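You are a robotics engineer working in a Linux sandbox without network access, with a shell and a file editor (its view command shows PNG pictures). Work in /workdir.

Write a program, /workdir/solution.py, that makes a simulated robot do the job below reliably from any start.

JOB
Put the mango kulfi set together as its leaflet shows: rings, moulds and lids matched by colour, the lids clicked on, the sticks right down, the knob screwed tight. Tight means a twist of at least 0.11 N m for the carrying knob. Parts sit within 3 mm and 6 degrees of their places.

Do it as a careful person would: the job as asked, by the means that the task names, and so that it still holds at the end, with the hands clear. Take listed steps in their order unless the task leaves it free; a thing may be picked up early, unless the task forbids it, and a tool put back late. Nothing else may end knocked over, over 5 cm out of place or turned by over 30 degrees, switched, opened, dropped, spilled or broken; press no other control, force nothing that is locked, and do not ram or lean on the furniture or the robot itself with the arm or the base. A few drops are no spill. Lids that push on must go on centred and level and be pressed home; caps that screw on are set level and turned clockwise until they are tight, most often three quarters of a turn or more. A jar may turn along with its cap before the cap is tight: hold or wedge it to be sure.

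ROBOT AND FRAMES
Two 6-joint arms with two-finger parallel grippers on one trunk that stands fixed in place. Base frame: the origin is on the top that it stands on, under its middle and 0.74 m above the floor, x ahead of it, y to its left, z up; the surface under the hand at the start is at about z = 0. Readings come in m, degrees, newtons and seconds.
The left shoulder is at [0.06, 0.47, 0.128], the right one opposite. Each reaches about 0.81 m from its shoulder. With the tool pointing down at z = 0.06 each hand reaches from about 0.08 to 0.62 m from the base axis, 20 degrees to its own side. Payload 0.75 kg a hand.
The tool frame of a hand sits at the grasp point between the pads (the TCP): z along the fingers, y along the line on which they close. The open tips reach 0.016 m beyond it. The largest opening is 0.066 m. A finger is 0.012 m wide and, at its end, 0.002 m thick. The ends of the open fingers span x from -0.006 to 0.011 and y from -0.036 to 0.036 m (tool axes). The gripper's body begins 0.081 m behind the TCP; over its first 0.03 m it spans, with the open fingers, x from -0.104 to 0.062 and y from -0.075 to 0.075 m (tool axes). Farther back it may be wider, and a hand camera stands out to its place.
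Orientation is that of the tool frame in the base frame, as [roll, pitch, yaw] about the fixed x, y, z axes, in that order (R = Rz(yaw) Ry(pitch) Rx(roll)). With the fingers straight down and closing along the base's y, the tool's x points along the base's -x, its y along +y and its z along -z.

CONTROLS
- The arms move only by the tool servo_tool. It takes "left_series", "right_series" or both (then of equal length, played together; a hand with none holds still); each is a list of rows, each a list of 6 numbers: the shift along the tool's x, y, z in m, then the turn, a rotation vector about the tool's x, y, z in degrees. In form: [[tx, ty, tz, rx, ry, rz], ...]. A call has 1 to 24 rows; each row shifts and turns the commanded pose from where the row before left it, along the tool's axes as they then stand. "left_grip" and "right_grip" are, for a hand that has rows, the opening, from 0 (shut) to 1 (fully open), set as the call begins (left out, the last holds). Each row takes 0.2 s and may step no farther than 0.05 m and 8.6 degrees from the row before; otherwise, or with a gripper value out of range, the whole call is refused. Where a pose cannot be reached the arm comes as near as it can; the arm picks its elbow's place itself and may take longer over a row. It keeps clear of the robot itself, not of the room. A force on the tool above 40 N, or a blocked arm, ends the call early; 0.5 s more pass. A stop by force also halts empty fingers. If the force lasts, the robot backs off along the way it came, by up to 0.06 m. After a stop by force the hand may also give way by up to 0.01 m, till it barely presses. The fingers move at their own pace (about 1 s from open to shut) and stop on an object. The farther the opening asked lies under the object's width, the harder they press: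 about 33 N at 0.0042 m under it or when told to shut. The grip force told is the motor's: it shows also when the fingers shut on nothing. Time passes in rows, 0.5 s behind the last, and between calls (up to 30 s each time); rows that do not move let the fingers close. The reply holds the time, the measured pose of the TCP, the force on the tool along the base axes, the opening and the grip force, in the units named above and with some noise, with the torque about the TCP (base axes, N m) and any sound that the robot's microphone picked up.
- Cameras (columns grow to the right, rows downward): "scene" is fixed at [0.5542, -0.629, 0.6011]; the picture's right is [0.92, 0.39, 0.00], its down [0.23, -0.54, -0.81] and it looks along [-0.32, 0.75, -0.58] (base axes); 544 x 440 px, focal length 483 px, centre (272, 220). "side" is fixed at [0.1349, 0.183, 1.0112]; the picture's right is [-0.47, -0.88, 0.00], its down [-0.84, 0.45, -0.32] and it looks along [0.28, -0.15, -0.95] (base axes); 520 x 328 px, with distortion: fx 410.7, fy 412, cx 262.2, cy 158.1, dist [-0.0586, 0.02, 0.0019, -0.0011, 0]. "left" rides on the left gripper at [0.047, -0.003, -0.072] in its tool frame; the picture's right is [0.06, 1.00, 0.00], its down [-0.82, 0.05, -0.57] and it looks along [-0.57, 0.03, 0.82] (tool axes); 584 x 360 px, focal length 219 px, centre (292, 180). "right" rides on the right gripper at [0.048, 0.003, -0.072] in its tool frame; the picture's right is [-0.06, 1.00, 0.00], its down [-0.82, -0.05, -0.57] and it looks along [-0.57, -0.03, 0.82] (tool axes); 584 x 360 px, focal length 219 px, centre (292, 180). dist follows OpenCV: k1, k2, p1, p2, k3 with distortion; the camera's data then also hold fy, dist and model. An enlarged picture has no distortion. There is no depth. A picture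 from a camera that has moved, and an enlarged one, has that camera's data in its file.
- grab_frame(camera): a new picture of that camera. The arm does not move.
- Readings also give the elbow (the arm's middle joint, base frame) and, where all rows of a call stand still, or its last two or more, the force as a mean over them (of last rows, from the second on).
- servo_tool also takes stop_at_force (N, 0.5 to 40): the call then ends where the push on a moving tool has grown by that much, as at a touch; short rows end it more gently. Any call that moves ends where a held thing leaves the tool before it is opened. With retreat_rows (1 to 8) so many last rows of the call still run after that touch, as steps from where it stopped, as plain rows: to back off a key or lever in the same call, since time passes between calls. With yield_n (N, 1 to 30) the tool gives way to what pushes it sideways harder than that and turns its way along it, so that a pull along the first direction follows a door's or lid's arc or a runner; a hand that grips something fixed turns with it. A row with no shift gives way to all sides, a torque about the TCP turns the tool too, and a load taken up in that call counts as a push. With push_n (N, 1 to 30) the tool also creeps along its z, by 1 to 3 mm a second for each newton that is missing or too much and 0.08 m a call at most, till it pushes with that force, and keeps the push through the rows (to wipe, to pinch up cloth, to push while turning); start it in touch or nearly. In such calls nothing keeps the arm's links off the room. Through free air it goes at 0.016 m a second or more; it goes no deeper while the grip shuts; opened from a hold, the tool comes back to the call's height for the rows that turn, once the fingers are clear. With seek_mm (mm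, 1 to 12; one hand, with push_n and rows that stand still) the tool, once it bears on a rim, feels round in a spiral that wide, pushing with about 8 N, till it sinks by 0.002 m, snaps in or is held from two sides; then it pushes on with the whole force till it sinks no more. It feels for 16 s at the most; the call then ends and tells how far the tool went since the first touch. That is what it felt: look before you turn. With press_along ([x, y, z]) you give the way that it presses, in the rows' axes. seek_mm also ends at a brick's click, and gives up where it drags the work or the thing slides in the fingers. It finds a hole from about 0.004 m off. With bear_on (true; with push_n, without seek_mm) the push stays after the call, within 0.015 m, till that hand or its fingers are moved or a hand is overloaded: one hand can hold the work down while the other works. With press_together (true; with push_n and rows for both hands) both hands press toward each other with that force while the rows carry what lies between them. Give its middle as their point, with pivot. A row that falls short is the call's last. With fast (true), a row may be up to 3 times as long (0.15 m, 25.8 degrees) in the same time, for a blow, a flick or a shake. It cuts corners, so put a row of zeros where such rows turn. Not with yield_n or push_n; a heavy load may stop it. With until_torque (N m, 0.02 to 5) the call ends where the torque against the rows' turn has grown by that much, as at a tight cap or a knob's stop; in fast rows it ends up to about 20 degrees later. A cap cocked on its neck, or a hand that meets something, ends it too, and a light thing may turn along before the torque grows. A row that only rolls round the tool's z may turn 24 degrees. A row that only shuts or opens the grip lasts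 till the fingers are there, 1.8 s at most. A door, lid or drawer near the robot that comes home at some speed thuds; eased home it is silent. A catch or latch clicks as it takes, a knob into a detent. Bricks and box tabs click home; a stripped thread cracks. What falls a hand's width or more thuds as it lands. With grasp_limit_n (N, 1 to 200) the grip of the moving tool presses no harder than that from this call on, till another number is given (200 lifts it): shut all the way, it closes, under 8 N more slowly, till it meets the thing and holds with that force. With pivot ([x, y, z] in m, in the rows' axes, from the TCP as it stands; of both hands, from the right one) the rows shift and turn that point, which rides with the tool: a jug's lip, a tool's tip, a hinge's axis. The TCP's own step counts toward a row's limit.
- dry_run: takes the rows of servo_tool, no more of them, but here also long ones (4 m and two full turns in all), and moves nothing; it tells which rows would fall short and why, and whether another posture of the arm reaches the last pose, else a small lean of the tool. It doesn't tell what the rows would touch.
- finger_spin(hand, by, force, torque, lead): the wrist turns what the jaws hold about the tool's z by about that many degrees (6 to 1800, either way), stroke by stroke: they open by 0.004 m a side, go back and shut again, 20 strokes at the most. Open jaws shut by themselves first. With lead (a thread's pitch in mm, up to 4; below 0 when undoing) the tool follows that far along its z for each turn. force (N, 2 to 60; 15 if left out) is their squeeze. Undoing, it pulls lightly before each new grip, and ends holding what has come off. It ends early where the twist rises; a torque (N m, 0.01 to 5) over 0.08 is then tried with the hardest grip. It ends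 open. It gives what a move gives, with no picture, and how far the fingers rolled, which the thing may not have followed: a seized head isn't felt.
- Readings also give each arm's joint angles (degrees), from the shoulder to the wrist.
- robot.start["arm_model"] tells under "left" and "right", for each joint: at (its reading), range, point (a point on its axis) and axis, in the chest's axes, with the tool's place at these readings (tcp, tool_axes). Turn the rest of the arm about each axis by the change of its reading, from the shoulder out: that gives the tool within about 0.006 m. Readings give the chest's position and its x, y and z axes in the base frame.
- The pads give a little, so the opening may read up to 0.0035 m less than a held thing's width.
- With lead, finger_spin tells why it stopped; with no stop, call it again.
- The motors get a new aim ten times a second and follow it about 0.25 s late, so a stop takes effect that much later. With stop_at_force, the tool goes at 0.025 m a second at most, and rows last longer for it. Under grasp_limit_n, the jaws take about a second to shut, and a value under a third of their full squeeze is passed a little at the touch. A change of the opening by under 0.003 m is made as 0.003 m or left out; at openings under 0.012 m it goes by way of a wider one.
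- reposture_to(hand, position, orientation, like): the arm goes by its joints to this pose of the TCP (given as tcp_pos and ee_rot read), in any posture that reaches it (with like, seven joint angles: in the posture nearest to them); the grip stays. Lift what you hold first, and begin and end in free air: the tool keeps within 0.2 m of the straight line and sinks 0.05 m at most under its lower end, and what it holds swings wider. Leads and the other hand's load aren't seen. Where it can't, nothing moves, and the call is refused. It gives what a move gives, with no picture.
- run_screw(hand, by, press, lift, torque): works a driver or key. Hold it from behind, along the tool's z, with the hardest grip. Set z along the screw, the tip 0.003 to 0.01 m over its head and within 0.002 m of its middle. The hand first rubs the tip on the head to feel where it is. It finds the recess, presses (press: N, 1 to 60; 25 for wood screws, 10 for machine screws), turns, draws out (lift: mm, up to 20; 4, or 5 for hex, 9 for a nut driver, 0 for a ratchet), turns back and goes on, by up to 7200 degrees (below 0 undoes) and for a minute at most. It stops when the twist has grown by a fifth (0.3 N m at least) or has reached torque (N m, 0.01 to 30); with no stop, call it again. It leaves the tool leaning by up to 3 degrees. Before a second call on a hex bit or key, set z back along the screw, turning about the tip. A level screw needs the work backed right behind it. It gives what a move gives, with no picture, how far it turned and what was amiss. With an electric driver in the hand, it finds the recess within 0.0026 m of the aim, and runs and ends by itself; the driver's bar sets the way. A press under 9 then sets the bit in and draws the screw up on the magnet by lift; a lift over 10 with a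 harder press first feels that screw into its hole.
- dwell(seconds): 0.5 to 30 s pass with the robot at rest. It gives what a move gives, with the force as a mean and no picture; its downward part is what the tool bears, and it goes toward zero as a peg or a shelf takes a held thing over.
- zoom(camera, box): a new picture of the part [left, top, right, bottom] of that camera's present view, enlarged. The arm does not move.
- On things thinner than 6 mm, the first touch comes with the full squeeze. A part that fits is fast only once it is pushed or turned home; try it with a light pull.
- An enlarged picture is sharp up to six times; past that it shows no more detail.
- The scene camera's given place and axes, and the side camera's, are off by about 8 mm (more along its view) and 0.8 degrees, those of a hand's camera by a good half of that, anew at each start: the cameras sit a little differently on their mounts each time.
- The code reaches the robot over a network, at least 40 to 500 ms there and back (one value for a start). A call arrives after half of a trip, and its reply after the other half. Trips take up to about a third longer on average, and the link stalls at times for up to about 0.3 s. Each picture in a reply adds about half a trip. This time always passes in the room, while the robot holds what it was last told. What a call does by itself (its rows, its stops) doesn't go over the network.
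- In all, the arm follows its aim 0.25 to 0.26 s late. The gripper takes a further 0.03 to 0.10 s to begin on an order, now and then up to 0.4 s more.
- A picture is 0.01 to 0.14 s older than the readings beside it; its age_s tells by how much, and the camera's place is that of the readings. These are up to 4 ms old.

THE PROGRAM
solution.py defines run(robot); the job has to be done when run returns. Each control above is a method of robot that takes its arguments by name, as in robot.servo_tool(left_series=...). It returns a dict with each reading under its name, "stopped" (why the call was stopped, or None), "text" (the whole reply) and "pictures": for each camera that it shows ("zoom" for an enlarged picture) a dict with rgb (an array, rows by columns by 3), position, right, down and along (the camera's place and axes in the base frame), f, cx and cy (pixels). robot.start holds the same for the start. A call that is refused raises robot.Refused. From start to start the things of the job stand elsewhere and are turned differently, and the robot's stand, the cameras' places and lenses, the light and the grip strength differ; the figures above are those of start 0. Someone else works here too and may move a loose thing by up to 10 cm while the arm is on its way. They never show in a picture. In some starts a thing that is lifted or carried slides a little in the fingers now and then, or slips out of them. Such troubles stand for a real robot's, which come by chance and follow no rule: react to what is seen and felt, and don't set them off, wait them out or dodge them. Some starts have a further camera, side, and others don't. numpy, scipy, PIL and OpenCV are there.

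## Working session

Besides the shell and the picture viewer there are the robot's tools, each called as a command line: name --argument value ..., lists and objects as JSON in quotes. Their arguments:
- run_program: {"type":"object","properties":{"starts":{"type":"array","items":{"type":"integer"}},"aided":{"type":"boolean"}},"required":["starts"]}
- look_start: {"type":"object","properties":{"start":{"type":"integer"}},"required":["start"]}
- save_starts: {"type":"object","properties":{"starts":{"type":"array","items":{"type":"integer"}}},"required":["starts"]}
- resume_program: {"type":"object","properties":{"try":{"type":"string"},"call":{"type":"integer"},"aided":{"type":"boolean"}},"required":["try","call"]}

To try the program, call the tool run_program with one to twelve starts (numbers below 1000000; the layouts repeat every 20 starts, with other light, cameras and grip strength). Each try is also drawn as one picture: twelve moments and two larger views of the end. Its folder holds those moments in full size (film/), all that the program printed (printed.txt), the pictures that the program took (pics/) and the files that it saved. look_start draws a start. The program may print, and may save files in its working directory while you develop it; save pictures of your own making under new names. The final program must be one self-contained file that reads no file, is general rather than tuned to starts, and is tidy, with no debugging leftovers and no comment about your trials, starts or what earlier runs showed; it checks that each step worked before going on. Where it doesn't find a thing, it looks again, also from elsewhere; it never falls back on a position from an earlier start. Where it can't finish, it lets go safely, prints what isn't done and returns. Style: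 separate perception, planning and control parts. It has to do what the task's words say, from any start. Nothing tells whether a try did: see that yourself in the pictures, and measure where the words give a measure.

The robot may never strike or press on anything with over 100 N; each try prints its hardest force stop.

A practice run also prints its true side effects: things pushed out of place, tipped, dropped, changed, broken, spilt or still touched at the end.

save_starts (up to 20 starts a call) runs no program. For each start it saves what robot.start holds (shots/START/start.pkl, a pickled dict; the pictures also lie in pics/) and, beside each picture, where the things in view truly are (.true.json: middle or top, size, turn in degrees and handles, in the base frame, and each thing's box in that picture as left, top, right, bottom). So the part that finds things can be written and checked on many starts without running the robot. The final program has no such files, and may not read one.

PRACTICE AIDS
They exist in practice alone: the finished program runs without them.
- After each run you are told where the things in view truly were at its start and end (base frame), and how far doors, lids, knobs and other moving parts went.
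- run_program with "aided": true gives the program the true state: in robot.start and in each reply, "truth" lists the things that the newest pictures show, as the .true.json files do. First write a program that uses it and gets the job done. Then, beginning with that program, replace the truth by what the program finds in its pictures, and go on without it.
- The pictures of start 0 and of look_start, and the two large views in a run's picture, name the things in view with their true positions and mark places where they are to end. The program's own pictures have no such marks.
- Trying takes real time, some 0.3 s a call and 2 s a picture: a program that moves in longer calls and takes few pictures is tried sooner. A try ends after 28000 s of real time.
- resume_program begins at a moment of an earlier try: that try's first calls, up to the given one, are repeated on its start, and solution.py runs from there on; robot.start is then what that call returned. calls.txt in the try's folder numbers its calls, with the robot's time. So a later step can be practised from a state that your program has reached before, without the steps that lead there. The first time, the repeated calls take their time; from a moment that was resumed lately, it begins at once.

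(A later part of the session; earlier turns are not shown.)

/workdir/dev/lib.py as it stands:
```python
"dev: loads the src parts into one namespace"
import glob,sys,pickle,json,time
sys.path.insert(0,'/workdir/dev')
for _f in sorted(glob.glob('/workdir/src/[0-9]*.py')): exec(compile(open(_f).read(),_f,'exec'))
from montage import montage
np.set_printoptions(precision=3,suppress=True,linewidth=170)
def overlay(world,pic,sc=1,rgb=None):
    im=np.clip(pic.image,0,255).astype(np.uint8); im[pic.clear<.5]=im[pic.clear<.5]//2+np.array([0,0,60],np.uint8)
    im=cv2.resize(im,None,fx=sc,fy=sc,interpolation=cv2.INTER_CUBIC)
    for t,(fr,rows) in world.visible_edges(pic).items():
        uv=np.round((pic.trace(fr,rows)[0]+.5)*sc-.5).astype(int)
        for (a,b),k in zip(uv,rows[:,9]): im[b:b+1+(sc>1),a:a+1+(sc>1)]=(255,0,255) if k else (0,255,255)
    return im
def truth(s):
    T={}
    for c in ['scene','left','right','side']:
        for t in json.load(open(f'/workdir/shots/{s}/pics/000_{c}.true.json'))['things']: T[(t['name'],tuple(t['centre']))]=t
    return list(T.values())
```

```bash
cd /workdir && cat runs/013_start0/out.txt | cut -c1-220 | head -150; cat runs/013_start0/printed.txt | head; tail -5 runs/013_start0/calls.txt | cut -c1-300
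```

```text
   [210] follow right 0.2s: blkno,bllid,grlid,remou,ststa
clearance 0.022564959488644877 60.52157800546163 18.0
   [214] settle 1x [-0.5 -1.7 -1.9] -> [-0.4 -1.1 -1.2]
green lid held 0.0437 32.7 [-0.4232 -1.2568 -0.9881] [-0.36  0.4   5.61]
lifted 0.0437 [ 0.3  0.6 -3.3]
   [218] follow right 0.2s: blkno,grlid,grmou,remou,ststa,yelid,yemou
held [-0.1871  0.1833  0.2729] [-0.2068  0.7484  0.    ] True
   [224] settle 5x [ 1.7 -0.4  1.4] -> [0.2 0.5 1.7]
down [ 0.0471 -0.0693 -3.2826] [-0.5  0.6  2.7]
pressed 12 [ 0.337  -0.2233 -1.785 ] [-0.04 -1.45  8.59]
pressed 20 [ 0.5773 -0.0379 -1.6472] [ 0.31  1.29 17.93]
   [228] heard: snap
pressed 26 [ 0.4406  0.3218 -0.5364] [ 0.32  1.38 19.29]
   [233] follow right 0.2s: blkno,grlid,grmou,remou,ststa,yelid,yemou
seated [-0.1496 -0.1816  0.2151] [0.3642 0.1631 0.    ] True
== step 9 done at call 233, 35s
   [237] follow right 0.3s: basti,basti,basti,basti,blkno,bllid,relid,remou,ststa,whlid,whmou,yelid,yemou
clearance 0.017221400763536485 83.12765352481142 18.0
   [240] settle 0x [-0.6 -1.3 -0.4] -> [-0.6 -1.3 -0.4]
red lid held 0.0437 32.5 [-0.8652 -1.4476 -0.2055] [ 0.84 -0.22  4.4 ]
lifted 0.0437 [ 0.4  0.9 -3.9]
   [244] follow right 0.2s: blkno,grlid,grmou,relid,remou,ststa,yelid,yemou
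held [-1.1078 -0.7038  0.4423] [-0.1248  0.8752  0.    ] True
   [247] settle 2x [-1.8  0.8  1.2] -> [-0.4 -0.6  0.8]
down [ 0.2725 -0.5159 -2.0183] [-0.5  0.4  3.2]
pressed 12 [ 0.3979 -0.4396 -1.5376] [ 1.26  2.7  11.42]
pressed 20 [ 0.3258 -0.2911 -1.5049] [ 0.56  1.39 15.87]
   [251] heard: snap
pressed 26 [ 0.3365 -0.3085 -0.3229] [ 1.2   2.95 21.47]
   [256] follow right 0.2s: blkno,grlid,grmou,relid,ststa,yelid,yemou
seated [-0.1776 -0.6302  0.2549] [-0.0365 -0.319  -0.    ] True
== step 10 done at call 256, 37s
   [260] follow right 0.2s: basti,basti,basti,basti,bllid
clearance 0.014342858612772371 -13.503140001163318 18.0
   [263] settle 0x [-0.1 -0.7  0.3] -> [-0.1 -0.7  0.3]
blue lid held 0.0437 33.1 [-0.6554 -0.3683  0.6855] [0.3  0.57 2.17]
lifted 0.0437 [-0.2 -0.5 -3.1]
   [268] follow right 0.2s: blkno,bllid,grlid,relid,remou,ststa,whmou,yelid
held [-0.4017  0.5241  0.3773] [-0.1618  0.3323  0.    ] True
   [269] settle 0x [-0.1  0.6  0.5] -> [-0.1  0.6  0.5]
down [-0.4875 -0.0724 -2.2174] [-0.3  0.2  6.7]
pressed 12 [-0.2284 -0.2879 -2.0445] [ 0.26 -1.24 10.04]
pressed 20 [-0.0599 -0.0944 -1.8504] [ 0.37  2.25 17.88]
   [273] heard: snap
pressed 26 [-0.1142  0.3192 -0.8799] [ 0.04  3.   19.58]
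   [278] follow right 0.3s: blkno,bllid,grlid,grmou,relid,remou,ststa,whmou,yelid,yemou
seated [0.1688 0.6235 0.3912] [-0.1898 -0.1876  0.    ] True
== step 11 done at call 278, 39s
   [281] follow right 0.2s: basti,relid,ststa,whlid
clearance 0.07070241102855261 54.903832558375186 18.0
   [285] settle 1x [-0.3 -0.4 -2.0] -> [-0.9 -0.3  1.0]
white lid held 0.0434 32.9 [ 0.0156 -0.0875  1.6054] [-0.61 -1.2   5.62]
lifted 0.0434 [ 0.8  0.2 -3.9]
   [289] follow right 0.2s: blkno,bllid,blmou,relid,ststa,whlid,whmou,yelid
held [-0.7236  0.0789  0.5698] [-0.2652  0.4741  0.    ] True
   [294] settle 4x [ 1.2 -0.6  3.0] -> [-0.8  0.9  0.6]
down [-0.8416  0.9175 -1.9283] [ 1.1 -0.4  3.7]
pressed 12 [-0.8914  1.3731 -1.4466] [-0.74 -1.16  9.82]
pressed 20 [-0.8192  1.9684 -1.4786] [-0.46  0.28 16.05]
   [298] heard: snap
pressed 26 [-0.1956  2.0455 -0.4804] [ 1.33  4.63 22.91]
   [303] follow right 0.3s: blkno,bllid,blmou,grlid,grmou,relid,remou,ststa,whlid,whmou,yelid,yemou
seated [0.6637 1.676  0.2274] [-0.3558  0.4207  0.    ] True
== step 12 done at call 303, 39s
   [307] follow right 0.2s: basti,basti,basti,basti
clearance 0.016223691390031634 -1.0387845322033598 21.99999999999997
   [310] settle 0x [ 0.9 -1.0  1.0] -> [ 0.9 -1.0  1.0]
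bamboo stick held 0.0046 32.8 [ 0.3097 -0.4525  1.0569] [1.07 1.35 2.6 ]
lifted 0.0046 [ 0.7  1.  -2.5]
   [315] follow right 0.1s: basti,yelid
held [ 0.4221  0.4507 -0.2642] [-0.0046 -0.4575 -0.    ] True
   [317] settle 1x [-0.9  0.8  1.3] -> [-0.2 -0.9 -0.4]
down [-1.1692 -0.3373 -3.4113] [-0.1  1.2  2.6]
pressed 8 [-0.7765 -0.2069 -1.8291] [0.07 0.7  7.92]
pressed 12 [-0.4974 -0.229  -1.8648] [-0.33 -1.99  8.26]
   [325] follow right 0.2s: basti,blkno,grlid,ststa,yelid
seated [-0.5274  0.3755 -0.2039] [-0.2947 -0.1999  0.    ] True
== step 13 done at call 325, 31s
   [328] follow right 0.2s: basti,basti,basti,basti
clearance 0.014438082759538333 10.59148330051583 21.99999999999997
   [332] settle 1x [-0.2  0.6 -2.1] -> [ 0.4  0.6 -1.4]
bamboo stick held 0.0046 32.9 [ 0.5266 -0.3309 -0.2493] [0.61 0.45 3.52]
lifted 0.0046 [ 0.3  0.  -2.6]
   [337] follow right 0.2s: basti,basti,grlid,ststa,yelid
held [-0.2912  0.7502  0.0168] [-0.1674 -0.7173 -0.    ] True
   [339] settle 1x [1.2 0.4 2.0] -> [-0.5  1.0  0.3]
down [-1.0289 -0.3263 -1.8253] [-0.7  2.2  8.9]
pressed 8 [-0.6061 -1.6673 -1.7693] [-0.12 -3.06  3.03]
pressed 12 [ 0.1751 -0.5929 -1.5825] [ 0.29  1.78 11.06]
   [347] follow right 0.2s: basti,basti,blkno,grlid,relid,ststa,yelid,yemou
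seated [-0.5021  0.5315  0.599 ] [-0.1416  0.1923  0.    ] True
== step 14 done at call 347, 44s
   [350] follow right 0.2s: basti,basti,basti
clearance 0.01555752786148927 6.664458073039339 21.99999999999997
   [353] settle 0x [1.2 0.4 0.5] -> [1.2 0.4 0.5]
bamboo stick held 0.0046 33.3 [ 1.6667 -0.1043  0.7673] [-0.8  -1.31  1.64]
lifted 0.0046 [ 0.2 -0.7 -2.6]
   [358] follow right 0.2s: basti,basti,basti,grlid,relid,ststa,yelid,yemou
held [-0.8717  0.1992 -0.2984] [ 0.3705 -1.0945  0.    ] True
   [360] settle 1x [0.5 1.3 0.3] -> [-0.8 -0.3  1.4]
down [-1.6236  1.2905 -1.7522] [0.1 2.  6.5]
pressed 8 [-1.5921  0.7401 -1.7681] [-0.27 -1.12  5.42]
pressed 12 [-1.4922  0.1629 -1.7821] [-0.51 -1.92  9.88]
   [368] follow right 0.2s: basti,basti,basti,blkno,grlid,grmou,remou,ststa,yelid,yemou
seated [-0.6426  1.268  -0.0007] [-0.3858  0.2664  0.    ] True
== step 15 done at call 368, 41s
   [371] follow right 0.2s: basti,basti
clearance 0.0171014100717988 2.2216284839207474 21.99999999999997
   [376] settle 2x [-0.1 -1.6 -1.9] -> [-0.5  1.3  0.9]
bamboo stick held 0.0046 33.0 [-0.473   1.3587  1.1326] [0.35 0.02 1.35]
lifted 0.0046 [ 1.4  0.1 -3.6]
   [381] follow right 0.2s: basti,basti,basti,bllid,grlid,grmou,remou,ststa,whlid,yelid,yemou
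held [-2.0651 -1.4199  0.1932] [-0.065  -0.9167 -0.    ] True
   [385] settle 3x [-1.6  0.9 -1.2] -> [0.7 0.5 1.3]
down [-0.7826  0.3271 -2.7651] [-0.3 -3.3  6.5]
pressed 8 [-0.6844  0.3292 -2.764 ] [-0.69 -2.05  8.82]
pressed 12 [-0.4224  0.5588 -2.8024] [ 0.28 -0.75  9.09]
   [393] follow right 0.3s: basti,basti,basti,basti,blkno,bllid,grlid,grmou,remou,ststa,whlid,yelid,yemou
seated [-0.0661  0.8892  1.7503] [-0.6502  0.3598  0.    ] True
== step 16 done at call 393, 44s
   [396] follow right 0.1s: basti
clearance 0.2381234606871382 27.039530002275697 21.99999999999997
   [400] settle 1x [-0.2 -0.9 -1.6] -> [ 0.1 -0.7  0.3]
bamboo stick held 0.0046 32.8 [-0.039  -0.4472  0.3966] [ 0.52 -0.04  3.52]
lifted 0.0046 [ 0.9  0.2 -3.4]
   [405] follow right 0.2s: basti,basti,basti,basti,bllid,grlid,grmou,relid,remou,ststa,whlid,yelid,yemou
held [0.1333 0.2804 0.4196] [ 0.1222  0.4471 -0.    ] True
   [406] settle 0x [-0.3  0.3  1.0] -> [-0.3  0.3  1.0]
down [-1.4177 -0.4829 -1.9948] [0.3 0.6 2.1]
pressed 8 [-1.7568 -1.5853 -1.7874] [0.02 1.33 9.46]
pressed 12 [-1.561  -1.6671 -1.8079] [-0.24  0.59 11.32]
   [414] follow right 0.3s: basti,basti,basti,basti,blkno,bllid,blmou,grlid,grmou,relid,remou,ststa,whlid,yelid,yemou
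seated [-0.5152  0.5328  1.0987] [0.0948 0.3939 0.    ] True
== step 17 done at call 414, 41s
   [418] follow left 0.1s: blkno,ststa
clearance 0.13439379705465004 -35.393419837238646 0.0
   [422] settle 1x [-0.6  1.4 -0.4] -> [-1.3  0.9 -0.4]
black knob held 0.0304 33.0 [-1.1617  0.9171 -0.3976] [ 2.46 -1.86 -0.12]
lifted 0.0304 [ 0.7 -0.8 -2.6]
   [427] follow left 0.2s: basti,basti,basti,basti,basti,blkno,bllid,blmou,grlid,relid,remou,ststa,yelid
held [ 0.0328 -0.0804  0.3228] [ 0.0122  0.1412 -0.    ] True
   [431] settle 3x [-2.0 -0.9  1.6] -> [ 0.1  0.2 -0.2]
down [-0.5051  0.5393 -8.331 ] [ 0.   1.8 14.2]
== step 18 done at call 432, 26s
428 749.1 s servo_tool
429 750.1 s servo_tool
430 751.0 s servo_tool
431 752.0 s servo_tool
432 754.2 s servo_tool
```

View /workdir/start0/pics/000_scene.png

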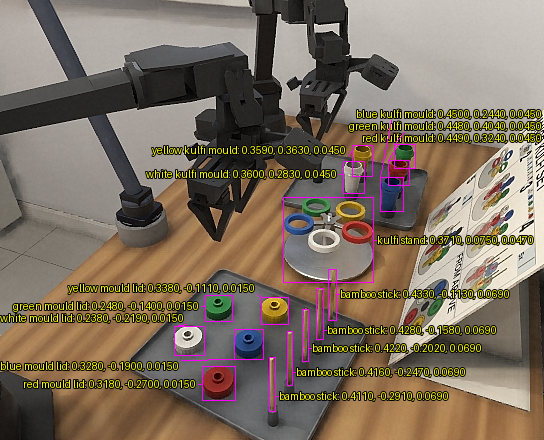

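```bash
cd /workdir && for r in 014 015 016; do echo == $r; cat runs/${r}_start0/solution.py; cut -c1-250 runs/${r}_start0/out.txt | head -60; done
```

```text
== 014
import sys; sys.path.insert(0,'/workdir/dev')
import harness
from lib import *
def after(job,spy):
    arm=job.arms['left']; w=job.world
    def show(tag): print(tag,'z',round(w.pose_of(job.knob)[2,3]*1000,1),'roll',np.degrees(arm.joints[5]).round(1),'F',arm.force,'T',arm.reply['left_ft_torque'],arm.opening)
    arm.press(8); show('p')
    for k in range(6):
        arm._servo([[0,0,0,0,0,24.]]+[[0.]*6]*2); show('roll')
    for k in range(3):
        r=spy.finger_spin(hand='left',by=360,force=25,torque=0.2,lead=2); arm._read(r); show('spin'); print(r['clock'],r['stopped'])
def run(robot): harness.run(robot,resume='013_start0/ck_432.pkl',last=18,after=after)
p z 88.3 roll -1.8 F [-1.41  4.39  4.29] T [-0.21, 0.09, 0.01] 0.0304
roll z 87.9 roll -25.4 F [-0.43 -1.3  10.91] T [0.29, 0.38, 0.07] 0.0304
roll z 87.7 roll -49.3 F [-0.35 -0.65 10.86] T [0.32, 0.3, 0.03] 0.0304
roll z 87.6 roll -73.4 F [-0.62 -0.86 11.4 ] T [0.39, 0.24, 0.04] 0.0304
roll z 87.6 roll -97.5 F [-1.49  4.45  7.38] T [-0.11, 0.06, 0.03] 0.0304
roll z 87.7 roll -121.4 F [-1.65  3.76  8.99] T [-0.09, 0.17, 0.09] 0.0304
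roll z 87.6 roll -145.4 F [-1.98  6.06  6.86] T [0.0, 0.06, 0.04] 0.0304
   [440] fingers rolled: 360.0 | strokes: 3
spin z 88.2 roll -144.5 F [ 0.12  0.52 -0.47] T [0.12, 0.06, 0.03] 0.0473
792.3 None
   [441] fingers rolled: 360.0 | strokes: 3
spin z 80.4 roll -144.0 F [ 0.32 -1.8  -0.59] T [-0.08, 0.04, 0.03] 0.0661
826.8 None
   [442] fingers rolled: 360.0 | strokes: 3
spin z 81.0 roll -143.2 F [-0.23  2.06 -0.27] T [0.09, 0.07, -0.02] 0.0473
856.7 None
== 015
import sys; sys.path.insert(0,'/workdir/dev')
import harness
from lib import *
def after(job,spy):
    arm=job.arms['left']; w=job.world; K=job.knob
    def show(tag): print(tag,'toolz',round(arm.tool[2,3]*1000,1),'roll',np.degrees(arm.joints[5]).round(1),'F',arm.force,'T',arm.reply['left_ft_torque'],arm.opening)
    def roll(deg,**k):
        n=int(abs(deg)/24)+1; arm._servo([[0,0,0,0,0,deg/n]]*n+[[0.]*6]*2,**k); arm.aim=arm.aim@pose(axes=rotation(deg*DEG*UP))
    def look():
        arm.grip(.066); w.put(K,job.stand,pose(w.pose_of(K)[:3,3]),spread((1,1,2),(2,2,0)),.04); s=job.sight.follow(arm.picture())
        print('knob',K in s,(inverse(w.pose_of(job.stand))@w.pose_of(K))[:3,3]*1000,tilt_of(w.pose_of(K))/DEG)
    arm.press(8); show('p'); roll(150); show('r')
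    for k in range(8):
        arm.relax(); look(); roll(-300); arm.grip(0); arm.press(6)
        for j in range(3): roll(100,until_torque=0.25); show('roll')
def run(robot): harness.run(robot,resume='013_start0/ck_432.pkl',last=18,after=after)
p toolz 178.4 roll -1.8 F [-1.46  4.63  4.1 ] T [-0.21, 0.09, 0.02] 0.0304
r toolz 177.3 roll -151.6 F [-2.43  7.58  5.42] T [-0.08, 0.14, 0.07] 0.0304
   [437] follow left 0.3s: basti,basti,basti,blkno,bllid,blmou,remou,ststa,whmou,yelid,yemou
knob True [-0.8573  1.9703 87.8975] 1.321584882041068
roll toolz 177.5 roll 48.9 F [ 0.48  0.59 -0.08] T [0.14, 0.19, 0.06] 0.0304
roll toolz 177.4 roll -51.3 F [ 0.15  0.57 -0.16] T [0.24, 0.52, 0.05] 0.0301
roll toolz 176.7 roll -151.1 F [-0.04  1.13  1.28] T [-0.31, 0.23, 0.06] 0.0301
   [446] follow left 0.2s: basti,basti,basti,blkno,bllid,blmou,remou,ststa,whmou,yelid,yemou
knob True [-0.6871  1.8274 86.9591] 1.1740185795883002
roll toolz 176.8 roll 49.3 F [ 1.46 -4.28  2.23] T [0.1, 0.2, 0.02] 0.0304
roll toolz 176.8 roll -50.8 F [0.17 0.24 1.22] T [0.09, 0.29, 0.06] 0.0304
roll toolz 176.6 roll -150.7 F [ 0.65 -0.86  0.35] T [-0.07, 0.25, 0.02] 0.0304
   [455] follow left 0.3s: basti,basti,basti,blkno,bllid,blmou,remou,ststa,whmou,yelid,yemou
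knob True [-0.6335  1.5568 85.94  ] 0.9886093676706241
roll toolz 176.0 roll 49.6 F [-0.38  0.7   3.18] T [-0.02, 0.17, 0.03] 0.0304
roll toolz 175.4 roll -50.1 F [ 0.76 -0.5   2.14] T [0.27, 0.36, 0.0] 0.0304
roll toolz 175.3 roll -150.1 F [0.34 0.46 2.7 ] T [0.08, 0.23, 0.0] 0.0304
   [464] follow left 0.3s: basti,basti,basti,blkno,bllid,blmou,remou,ststa,whmou,yelid,yemou
knob True [-0.5404  1.3931 84.8199] 0.8494513752843941
roll toolz 174.9 roll 50.2 F [ 0.34 -2.12  4.5 ] T [0.02, 0.15, 0.04] 0.0304
roll toolz 174.3 roll -49.7 F [ 1.01 -2.49  1.75] T [0.24, 0.33, 0.06] 0.0301
roll toolz 173.9 roll -149.8 F [ 0.19 -0.23  0.21] T [0.08, 0.2, 0.01] 0.0304
   [473] follow left 0.3s: basti,basti,basti,blkno,bllid,blmou,remou,ststa,whmou,yelid,yemou
knob True [-0.4784  1.0238 83.6599] 0.5952265686976871
roll toolz 173.5 roll 50.7 F [ 0.76 -1.57  1.34] T [0.02, 0.09, 0.01] 0.0304
roll toolz 173.2 roll -49.3 F [ 0.47 -0.41  1.03] T [0.32, 0.45, 0.05] 0.0304
roll toolz 172.9 roll -149.5 F [ 1.14 -2.46  1.2 ] T [0.1, 0.15, 0.03] 0.0304
   [482] follow left 0.3s: basti,basti,basti,blkno,bllid,blmou,grlid,remou,ststa,whmou,yelid,yemou
knob True [-0.216   0.5407 82.5601] 0.2629983530577923
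roll toolz 172.5 roll 51.2 F [0.13 0.   0.46] T [-0.22, 0.11, 0.04] 0.0304
roll toolz 172.0 roll -49.0 F [ 1.09 -3.8   3.11] T [0.43, 0.37, 0.03] 0.0304
roll toolz 171.8 roll -149.2 F [ 0.37 -2.03 -0.01] T [0.26, -0.01, 0.02] 0.0304
   [491] follow left 0.3s: basti,basti,basti,blkno,bllid,blmou,grlid,remou,ststa,whmou,yelid,yemou
knob True [-0.2427  0.3777 81.6461] 0.1115709937825932
roll toolz 170.1 roll 51.0 F [-0.61  1.97  1.24] T [0.22, -0.01, 0.02] 0.0304
roll toolz 170.0 roll -48.2 F [-0.13 -0.3   0.14] T [0.19, 0.3, 0.15] 0.0301
   [497] stopped in row 4 (left hand): the torque grew by the amount asked; the commanded pose is now the measured one
Traceback (most recent call last):
  File "/workdir/dev/harness.py", line 49, in run
    if after: after(job,spy)
              ~~~~~^^^^^^^^^
  File "solution.py", line 15, in after
    for j in range(3): roll(100,until_torque=0.25); show('roll')
                       ~~~~^^^^^^^^^^^^^^^^^^^^^^^
  File "solution.py", line 8, in roll
    n=int(abs(deg)/24)+1; arm._servo([[0,0,0,0,0,deg/n]]*n+[[0.]*6]*2,**k); arm.aim=arm.aim@pose(axes=rotation(deg*DEG*UP))
                          ~~~~~~~~~~^^^^^^^^^^^^^^^^^^^^^^^^^^^^^^^^^^^^^^
  File "/workdir/src/60_control.py", line 59, in _servo
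    raise Stopped(self.reply["stopped"])
lib.Stopped: stopped in row 4 (left hand): the torque grew by the amount asked; the commanded pose is now the measured one
== 016
import sys
def run(robot):
    sys.stdout=open('out.txt','w',buffering=1)
    def show(t,r): print(t,r['left_joint angles'][6],r['left_ft_torque'][2],[l for l in r['text'].split('\n') if l.startswith('heard')],r['stopped'],end=' | ')
    def roll(d,**k): show(d,robot.servo_tool(left_series=[[0,0,0,0,0,d]]+[[0]*6],**k))
    for k in range(9): roll(10)
    print(); robot.servo_tool(left_series=[[0]*6],left_grip=.8); roll(-24);roll(-24);roll(-24);roll(-24); robot.servo_tool(left_series=[[0]*6],left_grip=0); print()
    for k in range(20): roll(2 if k<6 else 10)
    sys.stdout=sys.__stdout__
10 41.0 0.06 [] None | 10 30.9 0.03 [] None | 10 21.3 0.02 [] None | 10 11.2 0.03 [] None | 10 1.3 0.03 [] None | 10 -8.6 0.03 [] None | 10 -18.7 0.04 [] None | 10 -28.6 0.01 [] None | 10 -38.7 0.07 [] None | 
-24 -15.3 0.03 [] None | -24 8.6 0.0 [] None | -24 32.7 -0.02 [] None | -24 56.4 0.01 [] None | 
2 55.3 0.1 [] None | 2 53.5 0.15 [] None | 2 51.7 0.1 [] None | 2 50.0 0.11 [] None | 2 47.9 0.11 [] None | 2 45.9 0.16 [] None | 10 36.3 0.28 [] None | 10 27.8 0.43 [] None | 10 18.9 0.57 [] None | 10 8.1 0.5 [] None | 10 -2.0 0.46 [] None | 10 -11.
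```

```bash
cd /workdir && python3 - <<'E'
import pickle,numpy as np
s=pickle.load(open('shots/0/start.pkl','rb'))
for k,v in s['arm_model']['left'].items(): print(k,np.round(v,3).tolist())
print(s.keys())
E
cat runs/015_start0/printed.txt | tail -5; python3 - <<'E'
import pickle
L=pickle.load(open('/workdir/runs/015_start0/log.pkl','rb'))
print(L[-1][3]['text'])
E
cat dev/t7.py
```

```text
at [52.76, 20.87, 0.0, 60.33, 0.04, 99.72, 52.45]
range [[-175.0, 175.0], [-104.0, 70.0], [0.0, 0.0], [2.0, 178.0], [-175.0, 175.0], [-105.0, 126.0], [-175.0, 175.0]]
point [[0.06, 0.47, -0.048], [0.06, 0.47, 0.0], [0.06, 0.47, 0.0], [0.158, 0.341, 0.259], [0.278, 0.183, 0.29], [0.338, 0.105, 0.305], [0.337, 0.106, 0.2]]
axis [[0.0, 0.0, -1.0], [0.796, 0.605, 0.0], [0.0, 0.0, 0.0], [0.796, 0.605, 0.0], [-0.598, 0.787, -0.153], [0.796, 0.605, -0.001], [0.01, -0.012, 1.0]]
clock: 865.9
left_tcp_pos: [0.1679, 0.0325, 0.1677]
left_ee_rot: [178.6, 2.0, 30.7]
left_contact_force: [0.5, 2.8, 4.5]
left_ft_torque: [-0.16, -0.18, -0.08]
left_opening: 0.0304
left_grasp_force: 33.1
left_joint angles: [75.5, 17.1, 0.0, 78.6, 1.5, 82.4, -74.0]
left_elbow: [0.0962, 0.3291, 0.3971]
right_tcp_pos: [0.2729, -0.3642, 0.2541]
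right_ee_rot: [-178.3, 2.3, -161.6]
right_contact_force: [-0.5, -0.1, -1.1]
right_ft_torque: [0.02, -0.01, 0.0]
right_opening: 0.0661
right_grasp_force: 0.1
right_joint angles: [28.2, -24.1, 0.0, 108.8, -2.1, 93.3, 9.6]
right_elbow: [-0.0001, -0.5019, 0.426]
left joints allow a turn about the tool's z of: [100.0, -240.0]
chest position: [-0.0001, 0.0, 0.1279]
chest axes: [[1.0, 0.0, 0.0], [0.0, 1.0, 0.0], [0.0, 0.0, 1.0]]
stopped in row 4 (left hand): the torque grew by the amount asked; the commanded pose is now the measured one
from lib import *
# detection scores, true against false, on start pictures of all layouts
import collections
res=collections.defaultdict(list)
for s in range(0,20,2):
    st=pickle.load(open(f'shots/{s}/start.pkl','rb')); w=World(st); T=truth(s)
    for h in HANDS: w.joints[h]=w.chains[h].solve(read_pose(st,h),w.chains[h].zero)
    for h in HANDS:
        p=Picture(st['pictures'][h],h,w.joints[h],st[h+'_opening']); w.find_fingers(p); w.begin([p])
        things=[Thing('mould',c) for c in RING_COLOURS] if h=='left' else [Thing('lid',c) for c in RING_COLOURS]+[Thing('stick','bamboo')]
        for t in things:
            tr=[np.array(x['centre'][:2]) for x in T if t.colour in x['name'] and x['name'].endswith(t.kind)]
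            for f,sc in w.find_upright(p,t,w.pose_of(h)[:3,3]*[1,1,0],0.2,7 if t.kind=='stick' else 2):
                d=min(np.linalg.norm(f[:2,3]-x) for x in tr) if tr else 9
                stand=[x for x in T if 'stand' in x['name']][0]['centre']
                if np.linalg.norm(f[:2,3]-stand[:2])<0.1: continue
                w2=World(st); w2.joints=w.joints; w2.belief=w.belief.copy(); w2.put(t,None,f,doubt_on_table(t)); m=w2.track([p],[t],reaches=(6,5,3,2,2))
                res[t.kind,t.colour=='white',d<0.03].append((round(float(sc),2),round(float(m[0].support),2) if m else 0))
for k in sorted(res): print(k,sorted(res[k]))Traceback (most recent call last):
  File "<stdin>", line 3, in <module>
    return _wrapfunc(a, 'round', decimals=decimals, out=out)
    return _wrapit(obj, method, *args, **kwds)
    result = getattr(arr, method)(*args, **kwds)
numpy._core._exceptions._UFuncOutputCastingError: Cannot cast ufunc 'multiply' output from dtype('float64') to dtype('bool') with casting rule 'same_kind'
```

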